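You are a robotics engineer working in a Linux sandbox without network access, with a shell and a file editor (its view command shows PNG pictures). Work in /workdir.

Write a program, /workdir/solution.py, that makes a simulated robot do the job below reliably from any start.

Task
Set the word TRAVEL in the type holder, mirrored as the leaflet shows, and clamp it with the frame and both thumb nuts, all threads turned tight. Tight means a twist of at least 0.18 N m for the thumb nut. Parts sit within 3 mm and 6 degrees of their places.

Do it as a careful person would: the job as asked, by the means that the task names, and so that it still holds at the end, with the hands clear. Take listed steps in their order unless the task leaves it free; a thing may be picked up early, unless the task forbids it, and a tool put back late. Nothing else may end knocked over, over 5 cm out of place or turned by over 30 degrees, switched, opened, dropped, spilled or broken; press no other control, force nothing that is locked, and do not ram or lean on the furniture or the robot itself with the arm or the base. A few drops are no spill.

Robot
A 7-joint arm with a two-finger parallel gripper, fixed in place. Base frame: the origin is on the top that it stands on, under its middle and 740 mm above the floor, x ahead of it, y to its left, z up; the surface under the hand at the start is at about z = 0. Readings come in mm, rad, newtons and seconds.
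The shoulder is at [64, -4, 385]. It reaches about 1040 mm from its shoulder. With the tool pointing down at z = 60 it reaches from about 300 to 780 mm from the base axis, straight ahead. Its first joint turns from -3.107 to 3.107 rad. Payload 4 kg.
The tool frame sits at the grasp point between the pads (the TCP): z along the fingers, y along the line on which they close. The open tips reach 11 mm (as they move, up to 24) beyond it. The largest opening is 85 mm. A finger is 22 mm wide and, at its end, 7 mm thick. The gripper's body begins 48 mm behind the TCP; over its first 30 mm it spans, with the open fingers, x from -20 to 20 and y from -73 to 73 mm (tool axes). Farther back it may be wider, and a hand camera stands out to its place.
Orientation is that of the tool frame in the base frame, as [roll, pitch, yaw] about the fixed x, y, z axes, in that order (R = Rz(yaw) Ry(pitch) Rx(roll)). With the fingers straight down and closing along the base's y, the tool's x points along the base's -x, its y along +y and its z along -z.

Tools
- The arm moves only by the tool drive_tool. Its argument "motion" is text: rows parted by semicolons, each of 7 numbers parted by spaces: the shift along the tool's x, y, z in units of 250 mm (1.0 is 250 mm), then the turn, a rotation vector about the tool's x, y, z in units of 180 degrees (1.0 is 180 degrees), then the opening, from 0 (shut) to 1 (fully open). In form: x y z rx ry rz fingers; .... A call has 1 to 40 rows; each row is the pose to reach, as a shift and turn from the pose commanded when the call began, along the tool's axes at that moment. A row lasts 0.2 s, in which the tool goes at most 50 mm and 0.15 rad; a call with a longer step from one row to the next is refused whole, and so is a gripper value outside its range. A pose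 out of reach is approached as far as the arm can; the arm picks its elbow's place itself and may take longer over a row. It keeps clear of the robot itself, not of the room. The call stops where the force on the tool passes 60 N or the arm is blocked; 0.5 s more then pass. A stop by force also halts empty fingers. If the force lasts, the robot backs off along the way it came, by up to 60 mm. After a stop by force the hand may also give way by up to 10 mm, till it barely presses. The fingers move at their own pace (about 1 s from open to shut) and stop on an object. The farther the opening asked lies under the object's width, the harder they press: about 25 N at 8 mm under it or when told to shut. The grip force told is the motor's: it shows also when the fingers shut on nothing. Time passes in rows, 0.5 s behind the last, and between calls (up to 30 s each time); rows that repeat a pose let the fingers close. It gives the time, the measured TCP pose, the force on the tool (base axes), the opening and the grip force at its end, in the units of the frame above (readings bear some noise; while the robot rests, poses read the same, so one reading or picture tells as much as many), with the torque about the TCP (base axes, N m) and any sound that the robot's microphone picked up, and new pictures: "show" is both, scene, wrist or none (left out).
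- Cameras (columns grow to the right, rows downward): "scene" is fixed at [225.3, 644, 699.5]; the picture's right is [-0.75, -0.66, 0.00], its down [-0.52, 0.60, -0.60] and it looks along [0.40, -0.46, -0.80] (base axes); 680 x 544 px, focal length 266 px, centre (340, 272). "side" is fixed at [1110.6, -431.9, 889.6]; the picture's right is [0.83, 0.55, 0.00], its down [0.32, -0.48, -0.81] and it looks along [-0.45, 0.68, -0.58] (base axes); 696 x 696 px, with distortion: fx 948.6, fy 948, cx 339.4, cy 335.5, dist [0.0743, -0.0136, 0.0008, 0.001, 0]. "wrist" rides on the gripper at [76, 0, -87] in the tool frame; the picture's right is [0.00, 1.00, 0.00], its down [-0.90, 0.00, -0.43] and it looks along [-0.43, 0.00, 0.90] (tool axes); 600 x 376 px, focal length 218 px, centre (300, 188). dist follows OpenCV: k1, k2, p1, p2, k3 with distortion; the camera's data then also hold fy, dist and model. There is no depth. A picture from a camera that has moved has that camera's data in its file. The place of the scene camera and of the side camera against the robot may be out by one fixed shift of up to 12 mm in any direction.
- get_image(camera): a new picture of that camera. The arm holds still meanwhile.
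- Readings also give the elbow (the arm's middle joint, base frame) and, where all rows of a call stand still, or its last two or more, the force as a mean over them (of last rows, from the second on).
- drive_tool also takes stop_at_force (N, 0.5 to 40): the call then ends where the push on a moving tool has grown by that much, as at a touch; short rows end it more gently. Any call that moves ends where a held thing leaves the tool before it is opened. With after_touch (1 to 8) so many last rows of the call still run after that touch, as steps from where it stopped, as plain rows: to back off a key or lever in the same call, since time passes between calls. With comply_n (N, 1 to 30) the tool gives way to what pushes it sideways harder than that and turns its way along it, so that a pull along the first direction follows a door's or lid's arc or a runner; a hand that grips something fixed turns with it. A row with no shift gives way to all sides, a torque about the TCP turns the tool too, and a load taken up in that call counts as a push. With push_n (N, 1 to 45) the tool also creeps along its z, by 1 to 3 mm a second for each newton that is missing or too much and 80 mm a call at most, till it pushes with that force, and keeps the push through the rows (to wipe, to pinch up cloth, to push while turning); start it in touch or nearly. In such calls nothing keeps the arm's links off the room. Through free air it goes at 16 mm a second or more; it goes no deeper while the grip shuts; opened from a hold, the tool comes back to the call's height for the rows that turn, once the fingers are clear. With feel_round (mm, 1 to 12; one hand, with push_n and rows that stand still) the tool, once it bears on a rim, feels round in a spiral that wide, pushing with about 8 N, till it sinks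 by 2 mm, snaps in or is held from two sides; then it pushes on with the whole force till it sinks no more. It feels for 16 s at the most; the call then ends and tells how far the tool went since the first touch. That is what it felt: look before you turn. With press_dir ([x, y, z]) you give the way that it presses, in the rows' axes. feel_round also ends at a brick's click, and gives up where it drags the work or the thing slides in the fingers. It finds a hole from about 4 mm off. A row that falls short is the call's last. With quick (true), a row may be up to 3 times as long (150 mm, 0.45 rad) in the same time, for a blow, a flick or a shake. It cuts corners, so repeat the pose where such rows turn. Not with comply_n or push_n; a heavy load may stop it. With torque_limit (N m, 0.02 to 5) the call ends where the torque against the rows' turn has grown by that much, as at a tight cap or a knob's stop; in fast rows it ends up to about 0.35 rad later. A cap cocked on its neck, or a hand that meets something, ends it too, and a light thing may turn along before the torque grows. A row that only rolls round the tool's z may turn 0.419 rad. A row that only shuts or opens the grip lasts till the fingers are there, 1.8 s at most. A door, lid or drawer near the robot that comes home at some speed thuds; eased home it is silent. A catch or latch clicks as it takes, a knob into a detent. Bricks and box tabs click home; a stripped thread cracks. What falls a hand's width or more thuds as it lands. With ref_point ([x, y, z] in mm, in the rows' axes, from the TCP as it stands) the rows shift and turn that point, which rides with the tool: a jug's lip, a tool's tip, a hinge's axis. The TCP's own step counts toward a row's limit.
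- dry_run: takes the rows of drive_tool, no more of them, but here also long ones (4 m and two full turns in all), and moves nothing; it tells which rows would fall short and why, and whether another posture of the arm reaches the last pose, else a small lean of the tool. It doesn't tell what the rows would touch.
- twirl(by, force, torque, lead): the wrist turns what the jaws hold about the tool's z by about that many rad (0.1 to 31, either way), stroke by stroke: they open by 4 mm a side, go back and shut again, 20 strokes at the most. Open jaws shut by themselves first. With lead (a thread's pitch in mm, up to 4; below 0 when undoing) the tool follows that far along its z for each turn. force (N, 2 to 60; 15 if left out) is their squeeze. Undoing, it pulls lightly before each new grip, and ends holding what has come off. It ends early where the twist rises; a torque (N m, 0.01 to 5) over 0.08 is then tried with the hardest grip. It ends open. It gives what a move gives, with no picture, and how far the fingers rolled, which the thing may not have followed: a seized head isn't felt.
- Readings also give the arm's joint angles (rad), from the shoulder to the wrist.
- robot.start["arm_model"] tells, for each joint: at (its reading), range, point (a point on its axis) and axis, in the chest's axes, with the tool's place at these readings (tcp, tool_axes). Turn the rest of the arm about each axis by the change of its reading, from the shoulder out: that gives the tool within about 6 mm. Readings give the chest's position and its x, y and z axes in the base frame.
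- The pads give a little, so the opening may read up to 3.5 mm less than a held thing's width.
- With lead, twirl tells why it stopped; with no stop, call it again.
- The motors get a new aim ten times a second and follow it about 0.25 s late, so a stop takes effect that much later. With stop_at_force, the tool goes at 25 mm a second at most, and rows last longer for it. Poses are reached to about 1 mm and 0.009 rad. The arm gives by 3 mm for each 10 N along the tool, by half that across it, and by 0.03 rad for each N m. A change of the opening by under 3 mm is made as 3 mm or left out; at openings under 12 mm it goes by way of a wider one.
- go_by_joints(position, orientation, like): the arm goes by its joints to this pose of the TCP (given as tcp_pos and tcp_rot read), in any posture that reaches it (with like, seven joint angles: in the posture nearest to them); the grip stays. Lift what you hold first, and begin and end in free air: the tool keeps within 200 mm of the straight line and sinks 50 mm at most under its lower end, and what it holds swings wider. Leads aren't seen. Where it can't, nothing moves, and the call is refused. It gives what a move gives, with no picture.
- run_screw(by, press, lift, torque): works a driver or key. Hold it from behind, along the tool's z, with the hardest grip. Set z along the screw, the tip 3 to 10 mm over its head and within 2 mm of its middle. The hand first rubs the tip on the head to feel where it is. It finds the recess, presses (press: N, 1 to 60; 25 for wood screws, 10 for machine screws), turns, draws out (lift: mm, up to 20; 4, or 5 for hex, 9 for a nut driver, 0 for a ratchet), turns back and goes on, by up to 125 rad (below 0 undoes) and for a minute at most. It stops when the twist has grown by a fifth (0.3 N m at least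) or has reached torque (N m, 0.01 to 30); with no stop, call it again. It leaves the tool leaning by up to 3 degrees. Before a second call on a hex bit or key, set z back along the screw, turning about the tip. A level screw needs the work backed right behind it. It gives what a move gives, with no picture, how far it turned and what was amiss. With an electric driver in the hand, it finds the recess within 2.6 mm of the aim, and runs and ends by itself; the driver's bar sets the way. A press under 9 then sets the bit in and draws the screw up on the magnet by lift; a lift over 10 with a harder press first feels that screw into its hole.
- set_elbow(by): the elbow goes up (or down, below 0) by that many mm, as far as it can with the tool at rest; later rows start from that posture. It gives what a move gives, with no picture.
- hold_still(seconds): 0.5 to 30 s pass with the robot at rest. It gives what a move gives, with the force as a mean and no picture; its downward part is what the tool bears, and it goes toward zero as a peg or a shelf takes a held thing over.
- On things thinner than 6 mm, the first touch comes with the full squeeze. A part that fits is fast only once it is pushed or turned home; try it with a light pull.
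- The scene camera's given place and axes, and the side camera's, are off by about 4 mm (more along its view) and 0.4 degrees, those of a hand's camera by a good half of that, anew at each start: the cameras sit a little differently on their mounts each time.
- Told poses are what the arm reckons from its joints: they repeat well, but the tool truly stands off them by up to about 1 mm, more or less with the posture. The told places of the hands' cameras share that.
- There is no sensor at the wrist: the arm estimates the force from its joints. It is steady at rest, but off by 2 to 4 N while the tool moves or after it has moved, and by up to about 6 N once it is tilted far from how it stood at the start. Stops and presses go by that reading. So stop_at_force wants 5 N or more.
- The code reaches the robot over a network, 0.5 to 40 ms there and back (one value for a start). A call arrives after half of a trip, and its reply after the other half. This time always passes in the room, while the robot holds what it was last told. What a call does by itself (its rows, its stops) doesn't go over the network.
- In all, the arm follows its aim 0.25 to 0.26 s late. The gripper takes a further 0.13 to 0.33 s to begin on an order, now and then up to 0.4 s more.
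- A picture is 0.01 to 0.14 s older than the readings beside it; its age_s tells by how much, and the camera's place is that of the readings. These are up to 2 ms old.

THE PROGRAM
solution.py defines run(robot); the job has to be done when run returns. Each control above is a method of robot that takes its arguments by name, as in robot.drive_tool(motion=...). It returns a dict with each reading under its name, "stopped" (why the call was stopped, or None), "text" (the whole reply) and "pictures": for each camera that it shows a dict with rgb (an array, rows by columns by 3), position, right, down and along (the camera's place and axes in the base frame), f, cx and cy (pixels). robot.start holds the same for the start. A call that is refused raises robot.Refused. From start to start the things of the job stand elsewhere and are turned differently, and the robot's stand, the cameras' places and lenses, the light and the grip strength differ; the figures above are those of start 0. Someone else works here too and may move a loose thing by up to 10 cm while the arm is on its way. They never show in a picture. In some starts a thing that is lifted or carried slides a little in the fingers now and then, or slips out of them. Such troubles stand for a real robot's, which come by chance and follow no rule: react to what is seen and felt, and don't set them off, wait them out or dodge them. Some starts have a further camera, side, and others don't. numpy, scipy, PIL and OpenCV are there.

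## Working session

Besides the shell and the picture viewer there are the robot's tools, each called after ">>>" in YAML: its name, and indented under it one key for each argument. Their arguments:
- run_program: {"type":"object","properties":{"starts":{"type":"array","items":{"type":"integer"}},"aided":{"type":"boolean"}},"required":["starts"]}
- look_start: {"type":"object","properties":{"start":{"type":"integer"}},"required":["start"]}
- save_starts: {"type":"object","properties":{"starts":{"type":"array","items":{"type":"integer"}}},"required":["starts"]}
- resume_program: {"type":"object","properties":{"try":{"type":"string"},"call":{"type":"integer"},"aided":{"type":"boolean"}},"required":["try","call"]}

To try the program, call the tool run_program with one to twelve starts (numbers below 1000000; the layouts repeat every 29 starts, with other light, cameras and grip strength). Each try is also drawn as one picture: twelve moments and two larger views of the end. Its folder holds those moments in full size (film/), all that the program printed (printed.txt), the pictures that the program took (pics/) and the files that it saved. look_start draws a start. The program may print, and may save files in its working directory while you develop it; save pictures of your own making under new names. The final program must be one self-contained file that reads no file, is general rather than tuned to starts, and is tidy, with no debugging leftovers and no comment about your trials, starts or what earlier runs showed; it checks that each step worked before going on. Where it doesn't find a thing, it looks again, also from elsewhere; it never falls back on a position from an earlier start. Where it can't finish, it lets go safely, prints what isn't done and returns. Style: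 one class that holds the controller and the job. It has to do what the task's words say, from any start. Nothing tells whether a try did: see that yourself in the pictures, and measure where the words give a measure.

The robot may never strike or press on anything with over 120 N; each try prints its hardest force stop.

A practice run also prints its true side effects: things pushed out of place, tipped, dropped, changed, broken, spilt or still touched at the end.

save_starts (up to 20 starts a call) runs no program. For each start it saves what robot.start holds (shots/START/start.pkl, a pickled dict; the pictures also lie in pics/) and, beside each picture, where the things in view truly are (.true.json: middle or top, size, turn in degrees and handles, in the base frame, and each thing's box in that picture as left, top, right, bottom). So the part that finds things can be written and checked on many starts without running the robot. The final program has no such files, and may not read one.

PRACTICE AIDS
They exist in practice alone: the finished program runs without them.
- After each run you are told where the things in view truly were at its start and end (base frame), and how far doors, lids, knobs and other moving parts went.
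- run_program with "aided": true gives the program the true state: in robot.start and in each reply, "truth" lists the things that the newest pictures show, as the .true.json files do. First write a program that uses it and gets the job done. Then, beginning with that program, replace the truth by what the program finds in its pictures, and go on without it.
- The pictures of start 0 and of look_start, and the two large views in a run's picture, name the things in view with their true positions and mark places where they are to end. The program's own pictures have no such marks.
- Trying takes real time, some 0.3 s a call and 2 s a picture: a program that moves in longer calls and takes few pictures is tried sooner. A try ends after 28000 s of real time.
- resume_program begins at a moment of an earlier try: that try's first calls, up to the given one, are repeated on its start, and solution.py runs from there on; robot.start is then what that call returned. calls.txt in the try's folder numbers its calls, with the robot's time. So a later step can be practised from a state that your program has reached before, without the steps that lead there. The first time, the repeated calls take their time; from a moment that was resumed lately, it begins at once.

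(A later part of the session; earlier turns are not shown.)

```bash
cd /workdir && cat dev/build.sh && wc -l dev/*.py && cat dev/p1_geom.py
```

```text
#!/bin/sh
# build.sh [final]: assemble solution.py, with the dev hooks unless "final"
cd /workdir; cat dev/p[0-9]*.py > solution.py; [ "$1" = final ] || cat dev/hooks.py >> solution.py; python -m py_compile solution.py; rm -rf __pycache__
    39 dev/base.py
    30 dev/e1.py
    27 dev/e2.py
    21 dev/e3.py
    26 dev/e4.py
    12 dev/e5.py
    57 dev/e6.py
    20 dev/exp_nut.py
    83 dev/fitdims.py
    91 dev/hooks.py
    44 dev/layouts.py
    51 dev/lib.py
   127 dev/p1_geom.py
   137 dev/p2_cam.py
    44 dev/p3_holder.py
   206 dev/p4_parts.py
    49 dev/p5_leaflet.py
   168 dev/p6_arm.py
   733 dev/p7_job.py
    28 dev/util.py
  1993 total
"""Set TRAVEL in the type holder, lay the clamp frame over it and tighten both thumb nuts.

Lengths are in mm and angles in degrees. A pose is a 4 x 4 matrix in the robot's base frame.
The holder's own axes are X along the slot and Y toward the handle. A sort's own axes are
X across the letter, Y toward the letter's top and Z from its foot to its face.
"""
from collections import Counter
from functools import lru_cache, partial
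from itertools import product
from types import SimpleNamespace

import cv2
import numpy as np
from scipy.optimize import least_squares
from scipy.spatial import cKDTree
from scipy.spatial.transform import Rotation


# ---------------------------------------------------------------- geometry

def shift(x=0.0, y=0.0, z=0.0):
    pose = np.eye(4)
    pose[:3, 3] = x, y, z
    return pose


def turn(x=0.0, y=0.0, z=0.0):
    pose = np.eye(4)
    pose[:3, :3] = cv2.Rodrigues(np.radians([x, y, z]))[0]
    return pose


def level(x, y, z, yaw):
    return shift(x, y, z) @ turn(z=yaw)


def inverse(pose):
    back = np.eye(4)
    back[:3, :3] = pose[:3, :3].T
    back[:3, 3] = -pose[:3, 3] @ pose[:3, :3]
    return back


def apply(pose, points):
    return np.asarray(points, float) @ pose[:3, :3].T + pose[:3, 3]


def rotation_of(pose):
    return Rotation.from_matrix(pose[:3, :3]).as_rotvec(degrees=True)


def heading(vector):
    return np.degrees(np.arctan2(vector[1], vector[0]))


def wrap(angle):
    return (angle + 180) % 360 - 180


def apart(a, b):
    """Level distance between the origins of two poses."""
    return np.linalg.norm(a[:2, 3] - b[:2, 3])


def box(x, y, z):
    """A box as its two corners; a single number stands for a span on both sides of zero."""
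    return np.array([(-span, span) if np.isscalar(span) else span for span in (x, y, z)], float).T


def grid(*axes):
    return np.stack(np.meshgrid(*axes, indexing="ij"), -1).reshape(-1, len(axes)).astype(float)


def spread(low, high, step):
    return np.linspace(low, high, int(np.ceil((high - low) / step)) + 1)


def ring(radius, z, count=24, x=0.0, y=0.0):
    angle = np.arange(count) * 2 * np.pi / count
    return np.stack([x + radius * np.cos(angle), y + radius * np.sin(angle), np.full(count, z)], 1)


def box_distance(points, boxes):
    """Signed distance from each point to the nearest of the boxes."""
    boxes = np.asarray(boxes)
    out = np.maximum(boxes[:, 0] - points[:, None], points[:, None] - boxes[:, 1])
    return (np.linalg.norm(np.maximum(out, 0), axis=2) + np.minimum(out.max(2), 0)).min(1)


def ray_entry(eye, points, corners):
    """The share of the way from the eye to each point at which it enters the box; infinite where it doesn't."""
    a, b = (corners[:, None] - eye) / (points - eye + 1e-9)
    enter, leave = np.minimum(a, b).max(1), np.maximum(a, b).min(1)
    return np.where((enter < leave) & (leave > 0) & (enter < 1), enter, np.inf)


def hidden(eye, points, boxes):
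    """Which points have one of the boxes between them and the eye."""
    return np.any([np.isfinite(ray_entry(eye, points, corners + [[0.4], [-0.4]])) for corners in boxes], 0)


def outline(*loops, step=2.5):
    """Points along closed polygons, each with its tangent, as rows of six numbers."""
    rows = []
    for loop in loops:
        loop = np.asarray(loop, float)
        for a, b in zip(loop, np.roll(loop, -1, 0)):
            length = np.linalg.norm(b - a)
            count = max(1, int(length / step))
            rows += [[*(a + (b - a) * (k + 0.5) / count), *((b - a) / length)] for k in range(count)]
    return np.array(rows)


def rectangle(x, y, z):
    (x0, y0, _), (x1, y1, _) = box(x, y, z)
    return [(x0, y0, z), (x1, y0, z), (x1, y1, z), (x0, y1, z)]


def circle(radius, z, count=12, x=0.0, y=0.0):
    """A polygon whose sides touch the circle at their middles."""
    return ring(radius / np.cos(np.pi / count), z, count, x, y)


def skin(boxes, step):
    """Points all over the faces of the boxes."""
    clouds = [grid(*[spread(low, high, step) for low, high in corners.T]) for corners in boxes]
    return np.vstack([points[(points[:, None] == corners).any((1, 2))] for points, corners in zip(clouds, boxes)])
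```

```bash
cd /workdir && cat dev/p6_arm.py && cat dev/exp_arm.txt
```

```text
# ---------------------------------------------------------------- the arm and the hand

# A stance is the hand's x, y, z, yaw and lean. With yaw the camera's side of the hand points that way;
# with lean the hand is turned about the line on which it closes, so that the camera rises.
SHOULDER = np.array([60.0, 0.0, 385.0])
UPPER_ARM, FOREARM, WRIST_TO_TCP, WIDE_OPEN = 420.8, 314.4, 309.5, 85.0


def tool_pose(stance):
    return level(*stance[:4]) @ turn(x=180) @ turn(y=stance[4])


def stance_of(pose):
    return np.array([*pose[:3, 3], heading(pose[:3, 1]) + 90, np.degrees(np.arctan2(pose[2, 0], -pose[2, 2]))])


def raised(stance, height):
    return stance + [0, 0, height, 0, 0]


def wrist_of(stance):
    """The wrist's centre, from the shoulder."""
    return apply(tool_pose(stance), [0, 0, -WRIST_TO_TCP]) - SHOULDER


def twist_of(stance):
    """The hand's yaw against the arm: 0 with the camera outward."""
    return wrap(stance[3] - heading(wrist_of(stance)))


def reachable(stance, margin=0.0, most_twist=172.0):
    """Whether the arm takes this stance with its elbow up and its wrist within its limits."""
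    wrist, tool = wrist_of(stance), tool_pose(stance)[:3, :3]
    span, out = np.linalg.norm(wrist), np.linalg.norm(wrist[:2])
    if not 250 + margin < span < 728 - margin or out < 170:
        return False
    slope = np.arctan2(wrist[2], out) + np.arccos((UPPER_ARM ** 2 + span ** 2 - FOREARM ** 2) / (2 * UPPER_ARM * span))
    forearm = (wrist - UPPER_ARM * np.array([*(wrist[:2] / out * np.cos(slope)), np.sin(slope)])) / FOREARM
    hinge, twist = np.cross(tool[:, 2], forearm), twist_of(stance)
    if np.linalg.norm(hinge) > 0.3:
        roll = heading([hinge @ tool[:, 1], hinge @ tool[:, 0]])
        twist = max(abs(twist), abs(twist + wrap(2 * (-roll - twist)) / 2))
    return abs(twist) < most_twist - 2 * margin and forearm @ tool[:, 2] > np.cos(np.radians(112 - margin))


@lru_cache(maxsize=None)
def hand_boxes(opening):
    """The hand in its own axes: tight around the finger ends, with room to spare around all else."""
    tip, pad = finger_tip(opening), opening / 2
    fingers = [box(11, sorted((side * pad, side * (pad + thickness))), (tip - far, tip - near))
               for side in (-1, 1) for thickness, near, far in ((7.5, 0, 18), (13, 18, 34))]
    return np.array(fingers + [
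        box(20, pad + 32, (-60, tip - 34)), box(22, 66 + opening / 7, (-92, -30)), box(42, 49, (-152, -70)),
        box(52, 52, (-360, -150)), box((38, 106), 25, (-122, -77)), box((38, 105), 49, (-180, -130)),
        box((-75, -38), 23, (-129, -81))])


def lowest(stance, opening, held=None):
    """The height of the lowest point of the hand and what it holds."""
    tool = tool_pose(stance)
    low = (hand_boxes(opening) * tool[2, :3]).min(1).sum(1).min() + stance[2]
    return low if held is None else min(low, apply(tool @ held.grip, shape_of(held.kind).cloud)[:, 2].min())


def clearance(stance, opening, cloud, held=None):
    """How far the hand and what it holds keep from the cloud of obstacles, counted up to 20 mm."""
    tool, gap = tool_pose(stance), 20.0
    bodies = [(tool, hand_boxes(opening))] + ([] if held is None else [(tool @ held.grip, shape_of(held.kind).boxes)])
    for pose, boxes in bodies:
        points = apply(inverse(pose), cloud)
        points = points[((points > np.min(boxes, (0, 1)) - gap) & (points < np.max(boxes, (0, 1)) + gap)).all(1)]
        gap = min(gap, box_distance(points, boxes).min()) if len(points) else gap
    return gap


def descent_clearance(stance, opening, cloud):
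    return min(clearance(raised(stance, height), opening, cloud) for height in (0, 12, 24))


def between(a, b, step, angle):
    """Stances from a (left out) to b, no more than a step and an angle apart."""
    count = max(1, np.linalg.norm((b - a)[:3]) / step, np.linalg.norm((b - a)[3:]) / angle)
    return np.linspace(a, b, int(np.ceil(count)) + 1)[1:]


def plan_route(start, goal, opening, cloud, held, floors):
    """Stances to pass on the way to the goal: up, across (by a detour if need be) and down. None if all is blocked."""
    def free(a, b, floor):
        stances = between(a, b, 12, 6)
        return all(reachable(stance, 0, np.inf) and lowest(stance, opening, held) > floor - 8
                   and clearance(stance, opening, cloud, held) > 4 for stance in (*stances[2::5], *stances, a))

    detours = [None] + [(offset, share) for size in (60, 130, 220) for offset in ring(size, 0, 8) for share in (0.5, 0, 1)]
    heights = sorted(product(floors, repeat=2), key=sum)
    low, high = [pair for pair in heights if max(pair) < 100], [pair for pair in heights if max(pair) >= 100]
    for group in (low, high):
        for detour, pair in product(detours, group):
            a, b = (raised(end, max(0.0, floor - lowest(end, opening, held))) for end, floor in zip((start, goal), pair))
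            way = [a, b]
            if detour is not None:
                way.insert(1, np.r_[(a + b)[:3] / 2 + detour[0], a[3:] + (b - a)[3:] * detour[1]])
            if all(free(p, q, min(pair)) for p, q in zip(way, way[1:])):
                return way + [goal]
    return None


def grip_faces(part):
    """For each way to take the part: the line to close on, the width, and points of the side that the pads meet."""
    if part.kind == "frame":
        return [((0, 1, 0), 36, grid(x + spread(-9, 9, 2), [0], [22.5, 24, 25.5])) for x in (0, -25, 25, -45, 45)]
    if part.kind == "nut":
        return [(axis, 26, grid([0], [0], spread(1, 13, 0.5))) for axis in ring(1, 0, 24)[:12]]
    return [((0, 1, 0), 20, grid(spread(-7.5, 7.5, 1), [0], spread(0.5, 15.5, 1))),
            ((1, 0, 0), 16, grid([0], spread(-9.5, 9.5, 1), spread(0.5, 15.5, 1)))]


def quarter_turns(part, closing):
    """No turn, and the quarter turns about the closing line that bring a fallen part nearest to standing upright."""
    ups = {angle: (turn(*(closing * angle)) @ part.pose)[2, 2] for angle in (-90, 90)}
    return [0] + [angle for angle, up in ups.items() if up > max(ups.values()) - 0.5 and not upright(part)]


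def carrying_grips(part):
    """Ways to pick the part up in order to set it down elsewhere, a fallen part with a quarter turn.

    Each is a cost, the stance, the part's width and the turn about the closing line; the cheapest come first.
    """
    grips = []
    body = apply(part.pose, shape_of(part.kind).cloud)
    for (axis, width, side), flip in product(grip_faces(part), (-90, 90)):
        if abs(part.pose[2, :3] @ axis) > 0.3:
            continue
        yaw, side = heading(part.pose[:3, :3] @ axis) + flip, apply(part.pose, side)
        off_centre = np.linalg.norm((side.mean(0) - body.mean(0))[:2])
        closing = tool_pose([0, 0, 0, yaw, 0])[:3, 1]
        for angle, lean in product(quarter_turns(part, closing), range(-45, 56, 5)):
            if not -45 <= lean + angle <= 55 or (part.kind == "frame" and not -25 <= lean <= 40):
                continue
            axes = tool_pose([0, 0, 0, yaw, lean])[:3, :3]
            offsets = grid(range(-8, 9), [0], range(-4, 13))
            tips = side.mean(0) + offsets @ axes.T
            corners = tips[:, None] + np.array([[-11], [11]]) * axes[:, 0]
            room = np.min([(corners @ up).min(1) - (body @ up).min()
                           for up in (np.eye(3)[2], turn(*(closing * angle))[2, :3])], 0)
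            local = (side - tips[:, None]) @ axes
            cover = np.clip(np.minimum(11 - abs(local[..., 0]), -local[..., 2]) / 3, 0, 1).mean(1)
            costs = 2 / np.minimum(cover + 1e-3, 0.7) + 0.5 * np.maximum(6 - room, 0) + 0.1 * abs(offsets[:, 0])
            costs += 0.03 * (abs(lean) + abs(lean + angle)) + 0.1 * off_centre - 0.02 * room
            costs += 0 if angle or upright(part) else 30
            for best in {np.where(room > least, costs, np.inf).argmin() for least in (1.5, 13)}:
                if room[best] > 1.5 and cover[best] > 0.08:
                    stance = np.r_[tips[best] - finger_tip(width) * axes[:, 2], yaw, lean]
                    grips.append((costs[best], stance, width, angle))
    return sorted(grips, key=lambda grip: grip[0])


def setting_grips(part):
    """Ways to take an upright part from straight above, fit for putting it in its place: cost, stance and width."""
    if part.kind == "frame":
        ways = [(cost, x, 19, yaw, 36) for cost, x in ((0, 0), (2, -15), (2, 15)) for yaw in (0, 180)]
    elif part.kind == "nut":
        ways = [(cost, 0, z, yaw, 26) for cost, z in ((0, 3.5), (4, 7)) for yaw in range(0, 360, 15)]
    else:
        ways = [(cost, -5.5, z, yaw, 20) for cost, z in ((0, 9.5), (2, 11.3), (6, 13.2)) for yaw in (0, 180)]
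    return [(cost, stance_of(part.pose @ level(x, 0, z + finger_tip(width), yaw) @ turn(x=180)), width)
            for cost, x, z, yaw, width in ways]

def posture(stance):
    wrist, tool = wrist_of(stance), tool_pose(stance)[:3, :3]
    span, out = np.linalg.norm(wrist), np.linalg.norm(wrist[:2])
    q2 = 90 - heading([out, wrist[2]]) - np.degrees(np.arccos((UPPER_ARM ** 2 + span ** 2 - FOREARM ** 2) / (2 * UPPER_ARM * span)))
    q4 = np.degrees(np.arccos((span ** 2 - UPPER_ARM ** 2 - FOREARM ** 2) / (2 * UPPER_ARM * FOREARM)))
    rest = (turn(z=heading(wrist)) @ turn(y=q2 + q4))[:3, :3].T @ tool
    a,b,c = Rotation.from_matrix(rest).as_euler("ZYZ", degrees=True)
    if abs(a)>90: a,b,c=a+180,-b,c+180
    return wrap(np.array([heading(wrist),q2,0,q4,-a,b,180-c]))
import time
def run(robot):
    J=Typesetter(robot); out=open('log.txt','w'); T=[time.time(),0]
    def show(n):
        r=J.reply; extra=[l[:110] for l in r['text'].split('\n') if not l.startswith(('t:', 'tcp', 'wrist_f', 'moment', 'gripper', 'joint', 'elbow:', 'chest', 'truth'))]
        s=stance_of(J.tool)
        print(n.ljust(7),f"dt {r['t']-T[1]:.1f} real {time.time()-T[0]:.1f}",s.round().astype(int).tolist(),'q',np.degrees(r['joint angles']).round().astype(int).tolist(),'c',posture(s).round().astype(int).tolist(),*extra,file=out,flush=True); T[:]=time.time(),r['t']
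    def go(*s):
        try: J.move(s)
        except Exception as e: print('ERR',e,file=out)
        show('move')
    def elbow():
        J.reply=robot.set_elbow(by=300); J.aim=J.tool; show('elbow')
    def joints(s=None):
        s=J.stance if s is None else np.array(s,float); P=tool_pose(s)
        try: J.reply=robot.go_by_joints(position=P[:3,3].tolist(),orientation=Rotation.from_matrix(P[:3,:3]).as_euler('xyz').tolist(),like=np.radians(posture(s)).tolist()); J.aim=P
        except robot.Refused as e: print('REF',e,file=out)
        show('joints')
    go(540,0,360,0,0); elbow(); go(500,0,150,0,0); go(500,0,150,150,0); elbow(); joints(); go(500,0,150,-150,0); go(500,0,150,0,0); joints()
    go(340,0,150,0,0); go(340,0,150,120,0); elbow(); joints(); go(340,0,150,120,15); elbow(); go(340,0,150,0,0); go(500,0,150,0,0); elbow(); joints()
    go(460,0,150,56,50); go(460,0,150,56,0); go(460,0,150,-124,0); elbow(); joints()
    joints([560,100,150,-60,0]); joints([562,100,150,-60,0]); joints([340,0,150,120,0]); joints([560,0,150,165,0]); J.feel([0,0,-30]); show('feel'); joints([600,50,150,-160,0]); J.feel([0,0,-30]); show('feel')
```

```bash
cd /workdir && sed -n 1,420p dev/p7_job.py
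```

```text
# ---------------------------------------------------------------- the job

NUT_TORQUE, NUT_PITCH = 0.35, 1.0
MOST_TRIES = 8

# In the holder's axes. What stands beyond the work area isn't looked at, so a fence keeps the hand off it.
WORK_AREA = box((-540, 440), (-260, 340), 99)
FENCE = outline(*[rectangle((-600, 560), (-420, 480), z) for z in spread(10, 110, 25)], step=25)[:, :3]
STRETCHES = ([(x, (-190, 20), 290, 150) for x in (200, 20, -170, -360)]
             + [(-350, (0, 220), 330, 60), (-60, (-20, 140), 330, 150), (200, (-20, 140), 330, 100)])


class Typesetter:
    """The controller and the job. A step that goes wrong raises RuntimeError and is tried afresh."""

    def __init__(self, robot):
        self.robot = robot
        self.reply = robot.start
        self.aim = self.tool
        self.opening = min(self.reply["gripper_width"], WIDE_OPEN)
        self.open_view = make_view(robot.start["pictures"]["wrist"], self.tool, WIDE_OPEN)
        self.mount = np.zeros(6)
        self.holder = self.leaflet = self.wood = None
        self.loose, self.held = [], None
        self.row, self.frame, self.nuts, self.tight = [], None, {}, set()
        self.missed = []
        self.surveys = 0

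    # ------------------------------------------------------------ moving

    @property
    def tool(self):
        pose = shift(*self.reply["tcp_pos"])
        pose[:3, :3] = Rotation.from_euler("xyz", self.reply["tcp_rot"]).as_matrix()
        return pose

    @property
    def stance(self):
        return stance_of(self.aim)

    @property
    def twist(self):
        """The hand's yaw against the arm, counted on past half a turn as the wrist's joints tell."""
        joints = np.degrees(self.reply["joint angles"])
        wound = joints[6] + joints[4] * np.cos(np.radians(joints[5]))
        return wound + wrap(twist_of(self.stance) - wound)

    def lost_hold(self):
        return self.held is not None and self.reply["gripper_width"] < self.held.width - 5

    def drive(self, poses, **options):
        """One row for each of the tool's poses. Returns whether a touch ended the call."""
        rows = [[*step[:3, 3] / 250, *rotation_of(step) / 180, self.opening / WIDE_OPEN]
                for step in inverse(self.aim) @ poses]
        motion = "; ".join(" ".join(f"{value:.5f}" for value in row) for row in rows)
        self.reply = self.robot.drive_tool(motion=motion, **options)
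        stopped = self.reply["stopped"]
        short = np.linalg.norm((self.tool - poses[-1])[:3, 3]) > 10
        self.aim = self.tool if stopped or short else poses[-1]
        if self.lost_hold():
            raise RuntimeError(f"the {self.held.kind} has left the fingers")
        if stopped and not options:
            raise RuntimeError(f"the arm was {stopped}")
        return bool(stopped)

    def follow(self, stances, **options):
        """Pass through the stances, a few at a call. Returns whether a touch ended the way."""
        poses = [tool_pose(stance) for stance in stances]
        calls = [poses[first:first + 24] for first in range(0, len(poses), 24)]
        return any(self.drive(rows + rows[-1:], **options) for rows in calls)

    def unwound(self, goal):
        """The stance with its yaw counted from the present one, the way round that doesn't wind the wrist up."""
        goal, here = np.array(goal, float), self.stance
        change = wrap(twist_of(goal) - self.twist)
        if abs(self.twist + change) > max(182, abs(self.twist) + 2):
            change -= 360 * np.sign(change)
        goal[3] = here[3] + change + wrap(heading(wrist_of(goal)) - heading(wrist_of(here)))
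        return goal

    def move(self, goal):
        """Go straight to the stance through free air."""
        for limit in (1.2, 1.2, 4.0):
            self.follow(between(self.stance, self.unwound(goal), *((15, 5) if self.held else (35, 7))))
            error = inverse(self.aim) @ self.tool
            error = np.r_[error[:3, 3], rotation_of(error)]
            off = stance_of(self.tool) - goal
            if max(np.linalg.norm(off[:3]), *abs(wrap(off[3:]))) < limit:
                self.aim = self.aim @ nudge(0.3 * error)
                return
            self.aim = self.tool
        raise RuntimeError("the arm fell short of its aim")

    def rise(self, height):
        if height > 0:
            self.move(raised(self.stance, height))

    def feel(self, way, force=6.0, step=1.5):
        """Creep along the way (x, y, z) till something is touched. Returns how much of the way is left."""
        goal = self.stance + [*way, 0, 0]
        self.follow(between(self.stance, goal, step, 5), stop_at_force=force)
        return (goal[:3] - self.tool[:3, 3]) @ way / np.linalg.norm(way)

    def lower_to(self, z, **options):
        return self.feel([0, 0, min(z - self.stance[2], -0.1)], **options)

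    def fingers(self, opening):
        if abs(opening - self.opening) > 0.5:
            self.opening = opening
            self.drive([self.aim] * 3)
        return self.reply["gripper_width"]

    def obstacles(self, without=None):
        """Points all over the known things."""
        parts = [*self.loose, *self.row, *self.nuts.values(), self.frame]
        things = [(self.holder, HOLDER.cloud), (self.holder, FENCE), (self.leaflet, LEAFLET.cloud)]
        things += [(part.pose, shape_of(part.kind).cloud) for part in parts if part and part is not without]
        return np.vstack([np.zeros((0, 3))] + [apply(pose, cloud) for pose, cloud in things if pose is not None])

    def route(self, goal):
        floors = (330,) if self.leaflet is None else (38, 62, 130, 300)
        opening = self.held.width if self.held else self.opening
        return plan_route(self.stance, self.unwound(goal), opening, self.obstacles(), self.held, floors)

    def travel(self, goal, route=None):
        """Go to the stance, over and around the things on the table."""
        route = route or self.route(goal)
        if route is None:
            raise RuntimeError("there is no free way for the hand")
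        for stance in route:
            if np.linalg.norm((stance - self.stance)[:3]) + np.linalg.norm(wrap(stance - self.stance)[3:]) > 0.8:
                self.move(stance)

    # ------------------------------------------------------------ taking pictures

    def picture(self):
        picture = self.robot.get_image(camera="wrist")["pictures"]["wrist"]
        view = make_view(picture, self.tool, self.reply["gripper_width"])
        view.camera = view.told @ nudge(self.mount)
        return view

    def view_from(self, eyes, points):
        """A picture that shows the points, from the cheapest of the eyes (cost, place) that can be reached."""
        seat = inverse(self.open_view.tool) @ self.open_view.told
        free = self.open_view.free.astype(np.float32)
        cloud, here = self.obstacles(), self.stance
        if self.leaflet is not None:
            eyes = [eye for eye in eyes if not behind_leaflet(self.leaflet, eye[1], [points.mean(0)])[0]]
        turns = grid(here[3] + np.arange(-180, 180, 15), [here[4], 0, -10, 10, -20, 20, 30, 40])
        turn_costs = abs(turns - here[3:]) @ [0.02, 0.05] + 0.15 * abs(turns[:, 1])
        blocked = 0
        for index in np.argsort(np.add.outer([cost for cost, _ in eyes], turn_costs), axis=None):
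            eye, (yaw, lean) = eyes[index // len(turns)][1], turns[index % len(turns)]
            stance = np.r_[eye - apply(tool_pose([0, 0, 0, yaw, lean]), seat[:3, 3]), yaw, lean]
            if (sample(free, project(self.open_view, points, tool_pose(stance) @ seat)).min() < 0.99
                    or not reachable(stance, 6, 162) or lowest(stance, WIDE_OPEN) < 50
                    or clearance(stance, WIDE_OPEN, cloud) < 15):
                continue
            route = self.route(stance)
            if route:
                self.travel(stance, route)
                self.fingers(WIDE_OPEN)
                return self.picture()
            blocked += 1
            if blocked > 3:
                break
        return None

    def view_near(self, eye, points, leeway=(0, 45, 90, 150)):
        """A picture of the points from the eye, or from as near to it as can be."""
        eyes = [(0.08 * size + 0.12 * rise, eye + offset + [0, 0, rise])
                for size in leeway for offset in ring(size, 0, 8 if size else 1) for rise in (0, 40, 100)]
        return self.view_from(eyes, points)

    def stereo(self, points, height):
        """Two pictures of the points: from that high above them, and from a little aside."""
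        middle = points.mean(0)
        first = self.view_near(middle + [0, 0, height], points)
        if first:
            places = first.camera[:3, 3] + ring(0.4 * height, 0, 12)
            eyes = [(0.03 * np.linalg.norm((place - middle)[:2]) + 0.1 * rise, place + [0, 0, rise])
                    for place in places for rise in (0, 40)]
            second = self.view_from(eyes, points)
            if second:
                return [first, second]
        raise RuntimeError("the camera can't get a look at a part")

    def overlook(self, stretches, aside=0.0):
        """Pictures from above of stretches of the table, each as x, two ys, height and half width."""
        views = [self.view_near(apply(self.holder, [x + aside, np.mean(ys), height]),
                                apply(self.holder, grid([x - width, x + width], ys, [0])))
                 for x, ys, height, width in stretches]
        return [view for view in views if view]

    # ------------------------------------------------------------ finding the holder

    def locate_holder(self):
        """Sweep the table from above till the holder shows."""
        self.rise(360 - self.stance[2])
        self.fingers(WIDE_OPEN)
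        here = heading(wrist_of(self.stance))
        for out, bearing in product((500, 380), sorted(range(-80, 81, 40), key=lambda bearing: abs(bearing - here))):
            self.travel([*(SHOULDER + apply(turn(z=bearing), [out, 0, 0]))[:2], 360, bearing, 12])
            pose, score = find_holder(self.picture())
            if score > 0.65:
                self.holder = pose
                return
        raise RuntimeError("the type holder is nowhere to be seen")

    def locate_leaflet(self):
        """The leaflet is the one tall thing near the holder: the hand stays high till it is found."""
        views = []
        for x in (0, -220, 120, -100):
            views += self.overlook([(x, (-20, 190), 450, 45)])
            pose, score = find_leaflet(views, self.holder) if len(views) > 1 else (None, 0.0)
            if score > 0.2:
                self.leaflet = fit_edges(views, pose, LEAFLET, (4, 3, 2))[0]
                return views
        raise RuntimeError("the leaflet is nowhere to be seen")

    def calibrate(self, high_views):
        """Measure the holder and the camera's seat on the hand together, from all sides."""
        self.holder = max((find_holder(view) for view in high_views), key=lambda found: found[1])[0]
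        views = []
        for x, twist, z in ((-90, -120, 115), (90, -45, 115), (-40, 0, 200), (-90, 45, 115), (60, 120, 115)):
            middle = apply(self.holder, [x, 0, z])
            yaw = heading(middle - SHOULDER) + twist
            stance = np.r_[middle - apply(turn(z=yaw), [20, 0, 0]), yaw, 0]
            if reachable(stance, 4) and clearance(stance, WIDE_OPEN, self.obstacles()) > 15:
                self.travel(stance)
                views.append(self.picture())
        for start in [self.holder] + [find_holder(view)[0] for view in views[2:3]]:
            for view in views:
                view.camera = view.told
            holder, mount, share = fit_edges(views, start, HOLDER, (12, 8, 4, 2, 2, 2), mount=np.zeros(6))
            if len(views) >= 3 and share > 0.45:
                break
        else:
            raise RuntimeError("the holder's edges don't fit")
        self.holder, self.mount = holder, mount
        for view in high_views:
            view.camera = view.told @ nudge(mount)
        self.leaflet = fit_edges(high_views, self.leaflet, LEAFLET, (4, 3, 2))[0]
        table = apply(holder, grid(spread(-350, 200, 10), spread(-150, 100, 10), [0]))
        colours = [sample(view.colour, project(view, table[in_sight(view, table)])) for view in views + high_views]
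        self.wood = np.median(np.vstack(colours), 0)

    def prepare(self):
        self.locate_holder()
        self.calibrate(self.locate_leaflet())

    # ------------------------------------------------------------ finding the parts

    def surface(self, points):
        """The height of the table, or of the holder and the frame on it, at these points."""
        local = apply(inverse(self.holder), points)[:, :2]
        boxes = HOLDER.boxes + ([corners + [0, 0, BAR_TOP] for corners in FRAME.boxes] if self.frame else [])
        return np.max([high[2] * ((local >= low[:2]) & (local <= high[:2])).all(1) for low, high in boxes], 0)

    def levels_at(self, place):
        """The heights on which a thing near this place may rest."""
        levels = set(self.surface(place + ring(10, 0, 8)))
        levels |= {floor for top, floor in ((0, BOARD_TOP), (SLOT_TOP, SLOT_FLOOR)) if top in levels}
        return sorted(levels)

    def lump_at(self, place, kind="spot", sure=1.0):
        return SimpleNamespace(kind=kind, pose=shift(*place[:2], self.surface([place])[0]), sure=sure)

    def spots_in(self, views, middle, size):
        """Small brass things in a square of the table, each with how sure it is."""
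        side = spread(-size, size, 3.0)
        points = grid(side, side, [0]) + [middle[0], middle[1], 0]
        brass = map_table(views, [brassiness(view.colour, self.wood) for view in views],
                          points + np.outer(self.surface(points) + 12, [0, 0, 1]), self.leaflet)
        plain = map_table(views, [plain_wood(view, self.wood) for view in views], points, self.leaflet)
        brass, plain = (np.nan_to_num(values).reshape(len(side), -1) for values in (brass, plain))
        blob = cv2.GaussianBlur(brass, (0, 0), 2) - cv2.GaussianBlur(brass, (0, 0), 7)
        sure = blob * (0.1 + cv2.GaussianBlur(plain, (0, 0), 9))
        peaks = np.flatnonzero((blob == cv2.dilate(blob, np.ones((11, 11)))) & (blob > 0.2))
        peaks = peaks[box_distance(apply(inverse(self.holder), points[peaks]), [WORK_AREA]) < 0]
        spots = [self.lump_at(points[index], sure=sure.flat[index]) for index in peaks]
        fixed = [*self.row, *self.nuts.values()]
        return [spot for spot in spots if all(gap_to(part, centre_of(spot)) > 14 for part in fixed)]

    def survey(self):
        """Look over the whole work area, each time from other places, and note the brass things and the frame."""
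        views = self.overlook(STRETCHES, (0, 45, -45)[self.surveys % 3])
        self.surveys += 1
        known = [part for part in self.loose if part.kind not in ("spot", "frame", "other")]
        self.loose = [next((part for part in known if gap_to(part, centre_of(spot)) < 10), spot)
                      for spot in self.spots_in(views, apply(self.holder, WORK_AREA.mean(0)), 560)]
        if not self.frame:
            frame, score = max((find_frame(view, self.wood) for view in views), key=lambda found: found[1])
            if score > 0.5:
                self.loose.append(SimpleNamespace(kind="frame", pose=frame))

    def recognise(self, views, place):
        """The kind and pose of the upright sort or flat nut at this place, or None."""
        levels = self.levels_at(place)
        kind, pose, score = read_sort(views, place, levels)
        if score < 0.8:
            fits = [fit_edges(views, shift(*place[:2], z), NUT, (10, 6, 3, 2, 2), (0, 1, 2)) for z in levels]
            kind, (pose, _, share) = "nut", max(fits, key=lambda fit: fit[2])
            if share < 0.7:
                return None
        rest = min(levels, key=lambda z: abs(z - pose[2, 3]))
        if abs(rest - pose[2, 3]) > 2.8:
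            return kind, pose
        pose[2, 3] = rest
        fit = fit_edges(views, pose, NUT, (2,), (0, 1)) if kind == "nut" else fit_glyph(views, pose, kind, (0, 1, 5))
        return kind, fit[0]

    def recognise_fallen(self, views, place):
        """Look at a thing from all sides: the kind and pose if it is a fallen sort or nut, or None."""
        rest = self.levels_at(place)[-1] - 4
        if fit_fallen(views, place[:2], rest, self.wood)[2] < 0.5:
            return None
        middle = np.r_[place[:2], rest + 10]
        more = [self.view_near(middle + offset, middle + ring(25, 0, 6), (0, 30)) for offset in ring(70, 145, 4)]
        kind, pose, score = fit_fallen(views + [view for view in more if view], place[:2], rest, self.wood)
        return (kind, pose) if score > 0.65 else None

    def examine(self, place):
        """Look closely at a place and renew what is known of the brass things there. Returns them, nearest first."""
        top = self.surface(place + ring(25, 0, 8)).max()
        views = self.stereo(np.r_[place[:2], 0] + ring(35, top + 13, 8), 145)
        spots = [spot for spot in self.spots_in(views, place, 90) if gap_to(spot, place) < 48]
        spots.sort(key=lambda spot: gap_to(spot, place))
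        self.loose = [part for part in self.loose if part.kind == "frame" or gap_to(part, place) > 36
                      and all(gap_to(part, centre_of(spot)) > 16 for spot in spots)] + spots
        for spot in spots:
            seen = self.recognise(views, centre_of(spot))
            if seen is None and gap_to(spot, place) < 20:
                seen = self.recognise_fallen(views, centre_of(spot)) or ("other", spot.pose)
            if seen:
                self.loose = [part for part in self.loose if part.kind != seen[0] or part.kind not in GLYPHS]
                spot.kind, spot.pose = seen
        return spots

    def examine_frame(self, frame):
        """Measure the frame afresh near where it was seen last. Returns whether it is still there."""
        views = self.stereo(apply(frame.pose, grid([-118, 118], [-22, 22], [13])), 220)
        starts = [frame.pose] + [pose for pose, score in (find_frame(view, self.wood) for view in views) if score > 0.5]
        pose, _, share = max((fit_edges(views, start, FRAME, (10, 6, 4, 3, 2, 2), range(6)) for start in starts),
                             key=lambda fit: fit[2])
        if abs(pose[2, 3]) < 3.5 and pose[2, 2] > 0.999:
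            pose = fit_edges(views, level(*pose[:2, 3], 0, heading(pose[:3, 0])), FRAME, (2, 2))[0]
        frame.pose = pose
        if share < 0.55:
            self.forget(frame)
        return share >= 0.55

    def forget(self, part):
        self.loose = [other for other in self.loose if other is not part]

    def candidates(self, kind, doubtful):
        """The things that may be a part of this kind, the likeliest group of them."""
        spots = [part for part in self.loose if part.kind == "spot" and kind != "frame"]
        return ([part for part in self.loose if part.kind == kind]
                or [spot for spot in spots if spot.sure > 0.15]
                or [part for part in self.loose if part.kind == "sort" and kind in GLYPHS]
                or sorted(spots, key=lambda spot: -spot.sure)[:doubtful])

    def find(self, kind):
        """A loose part of this kind, freshly measured; for a letter it may be a fallen sort, yet to be read."""
        surveys = 0
        for _ in range(60):
            parts = self.candidates(kind, doubtful=min(surveys, 1))
            if not parts:
                if surveys == 3:
                    break
                self.survey()
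                surveys += 1
                continue
            part = min(parts, key=lambda part: gap_to(part, self.stance))
            if kind == "frame":
                if self.examine_frame(part):
                    return part
                continue
            try:
                there = self.examine(centre_of(part))
            except RuntimeError as trouble:
                print(f"Passing a thing over: {trouble}.")
                self.forget(part)
                self.loose.append(self.lump_at(centre_of(part), "other"))
                continue
            for seen in there:
                if seen.kind == kind or seen.kind == part.kind == "sort":
                    return seen
        raise RuntimeError(f"no {kind} is to be found")

    # ------------------------------------------------------------ checking the work

    def read_row(self, views):
        """The sorts that stand rightly in the slot, from the word's first letter on."""
        row = []
        for index, letter in enumerate(WORD):
            seat = self.holder @ shift(seat_x(index), 0, SLOT_FLOOR)
            pose, score = max((fit_glyph(views, seat @ shift(x), letter) for x in (0, -2.5, -5)), key=lambda fit: fit[1])
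            off = inverse(seat) @ pose
            x, y, z = off[:3, 3]
            if score < 0.8 or not -7 < x < 2.5 or abs(y) > 2.5 or abs(z) > 2.5 or abs(heading(off[:3, 0])) > 5:
                break
            pose[2, 3] = SLOT_FLOOR
            row.append(SimpleNamespace(kind=letter, pose=fit_glyph(views, pose, letter, (0, 1, 5))[0]))
        return row

    def frame_sits(self, views):
        seat, holes = self.holder @ shift(z=BAR_TOP), grid([-STUD_X, STUD_X], [0], [0])
        self.frame.pose, _, share = fit_edges(views, seat, FRAME, (6, 4, 3, 2, 2), range(6))
        return share > 0.4 and abs(apply(inverse(seat) @ self.frame.pose, holes) - holes).max() < 2.5

    def nut_stands_high(self, views, side):
        starts = [self.holder @ shift(side * STUD_X, 0, z) for z in (NUT_SEAT, STUD_TOP)]
        pose, _, share = max((fit_edges(views, start, NUT, (6, 4, 3, 2, 2), (0, 1, 2)) for start in starts),
                             key=lambda fit: fit[2])
        if share > 0.5:
            self.nuts[side].pose = pose
```

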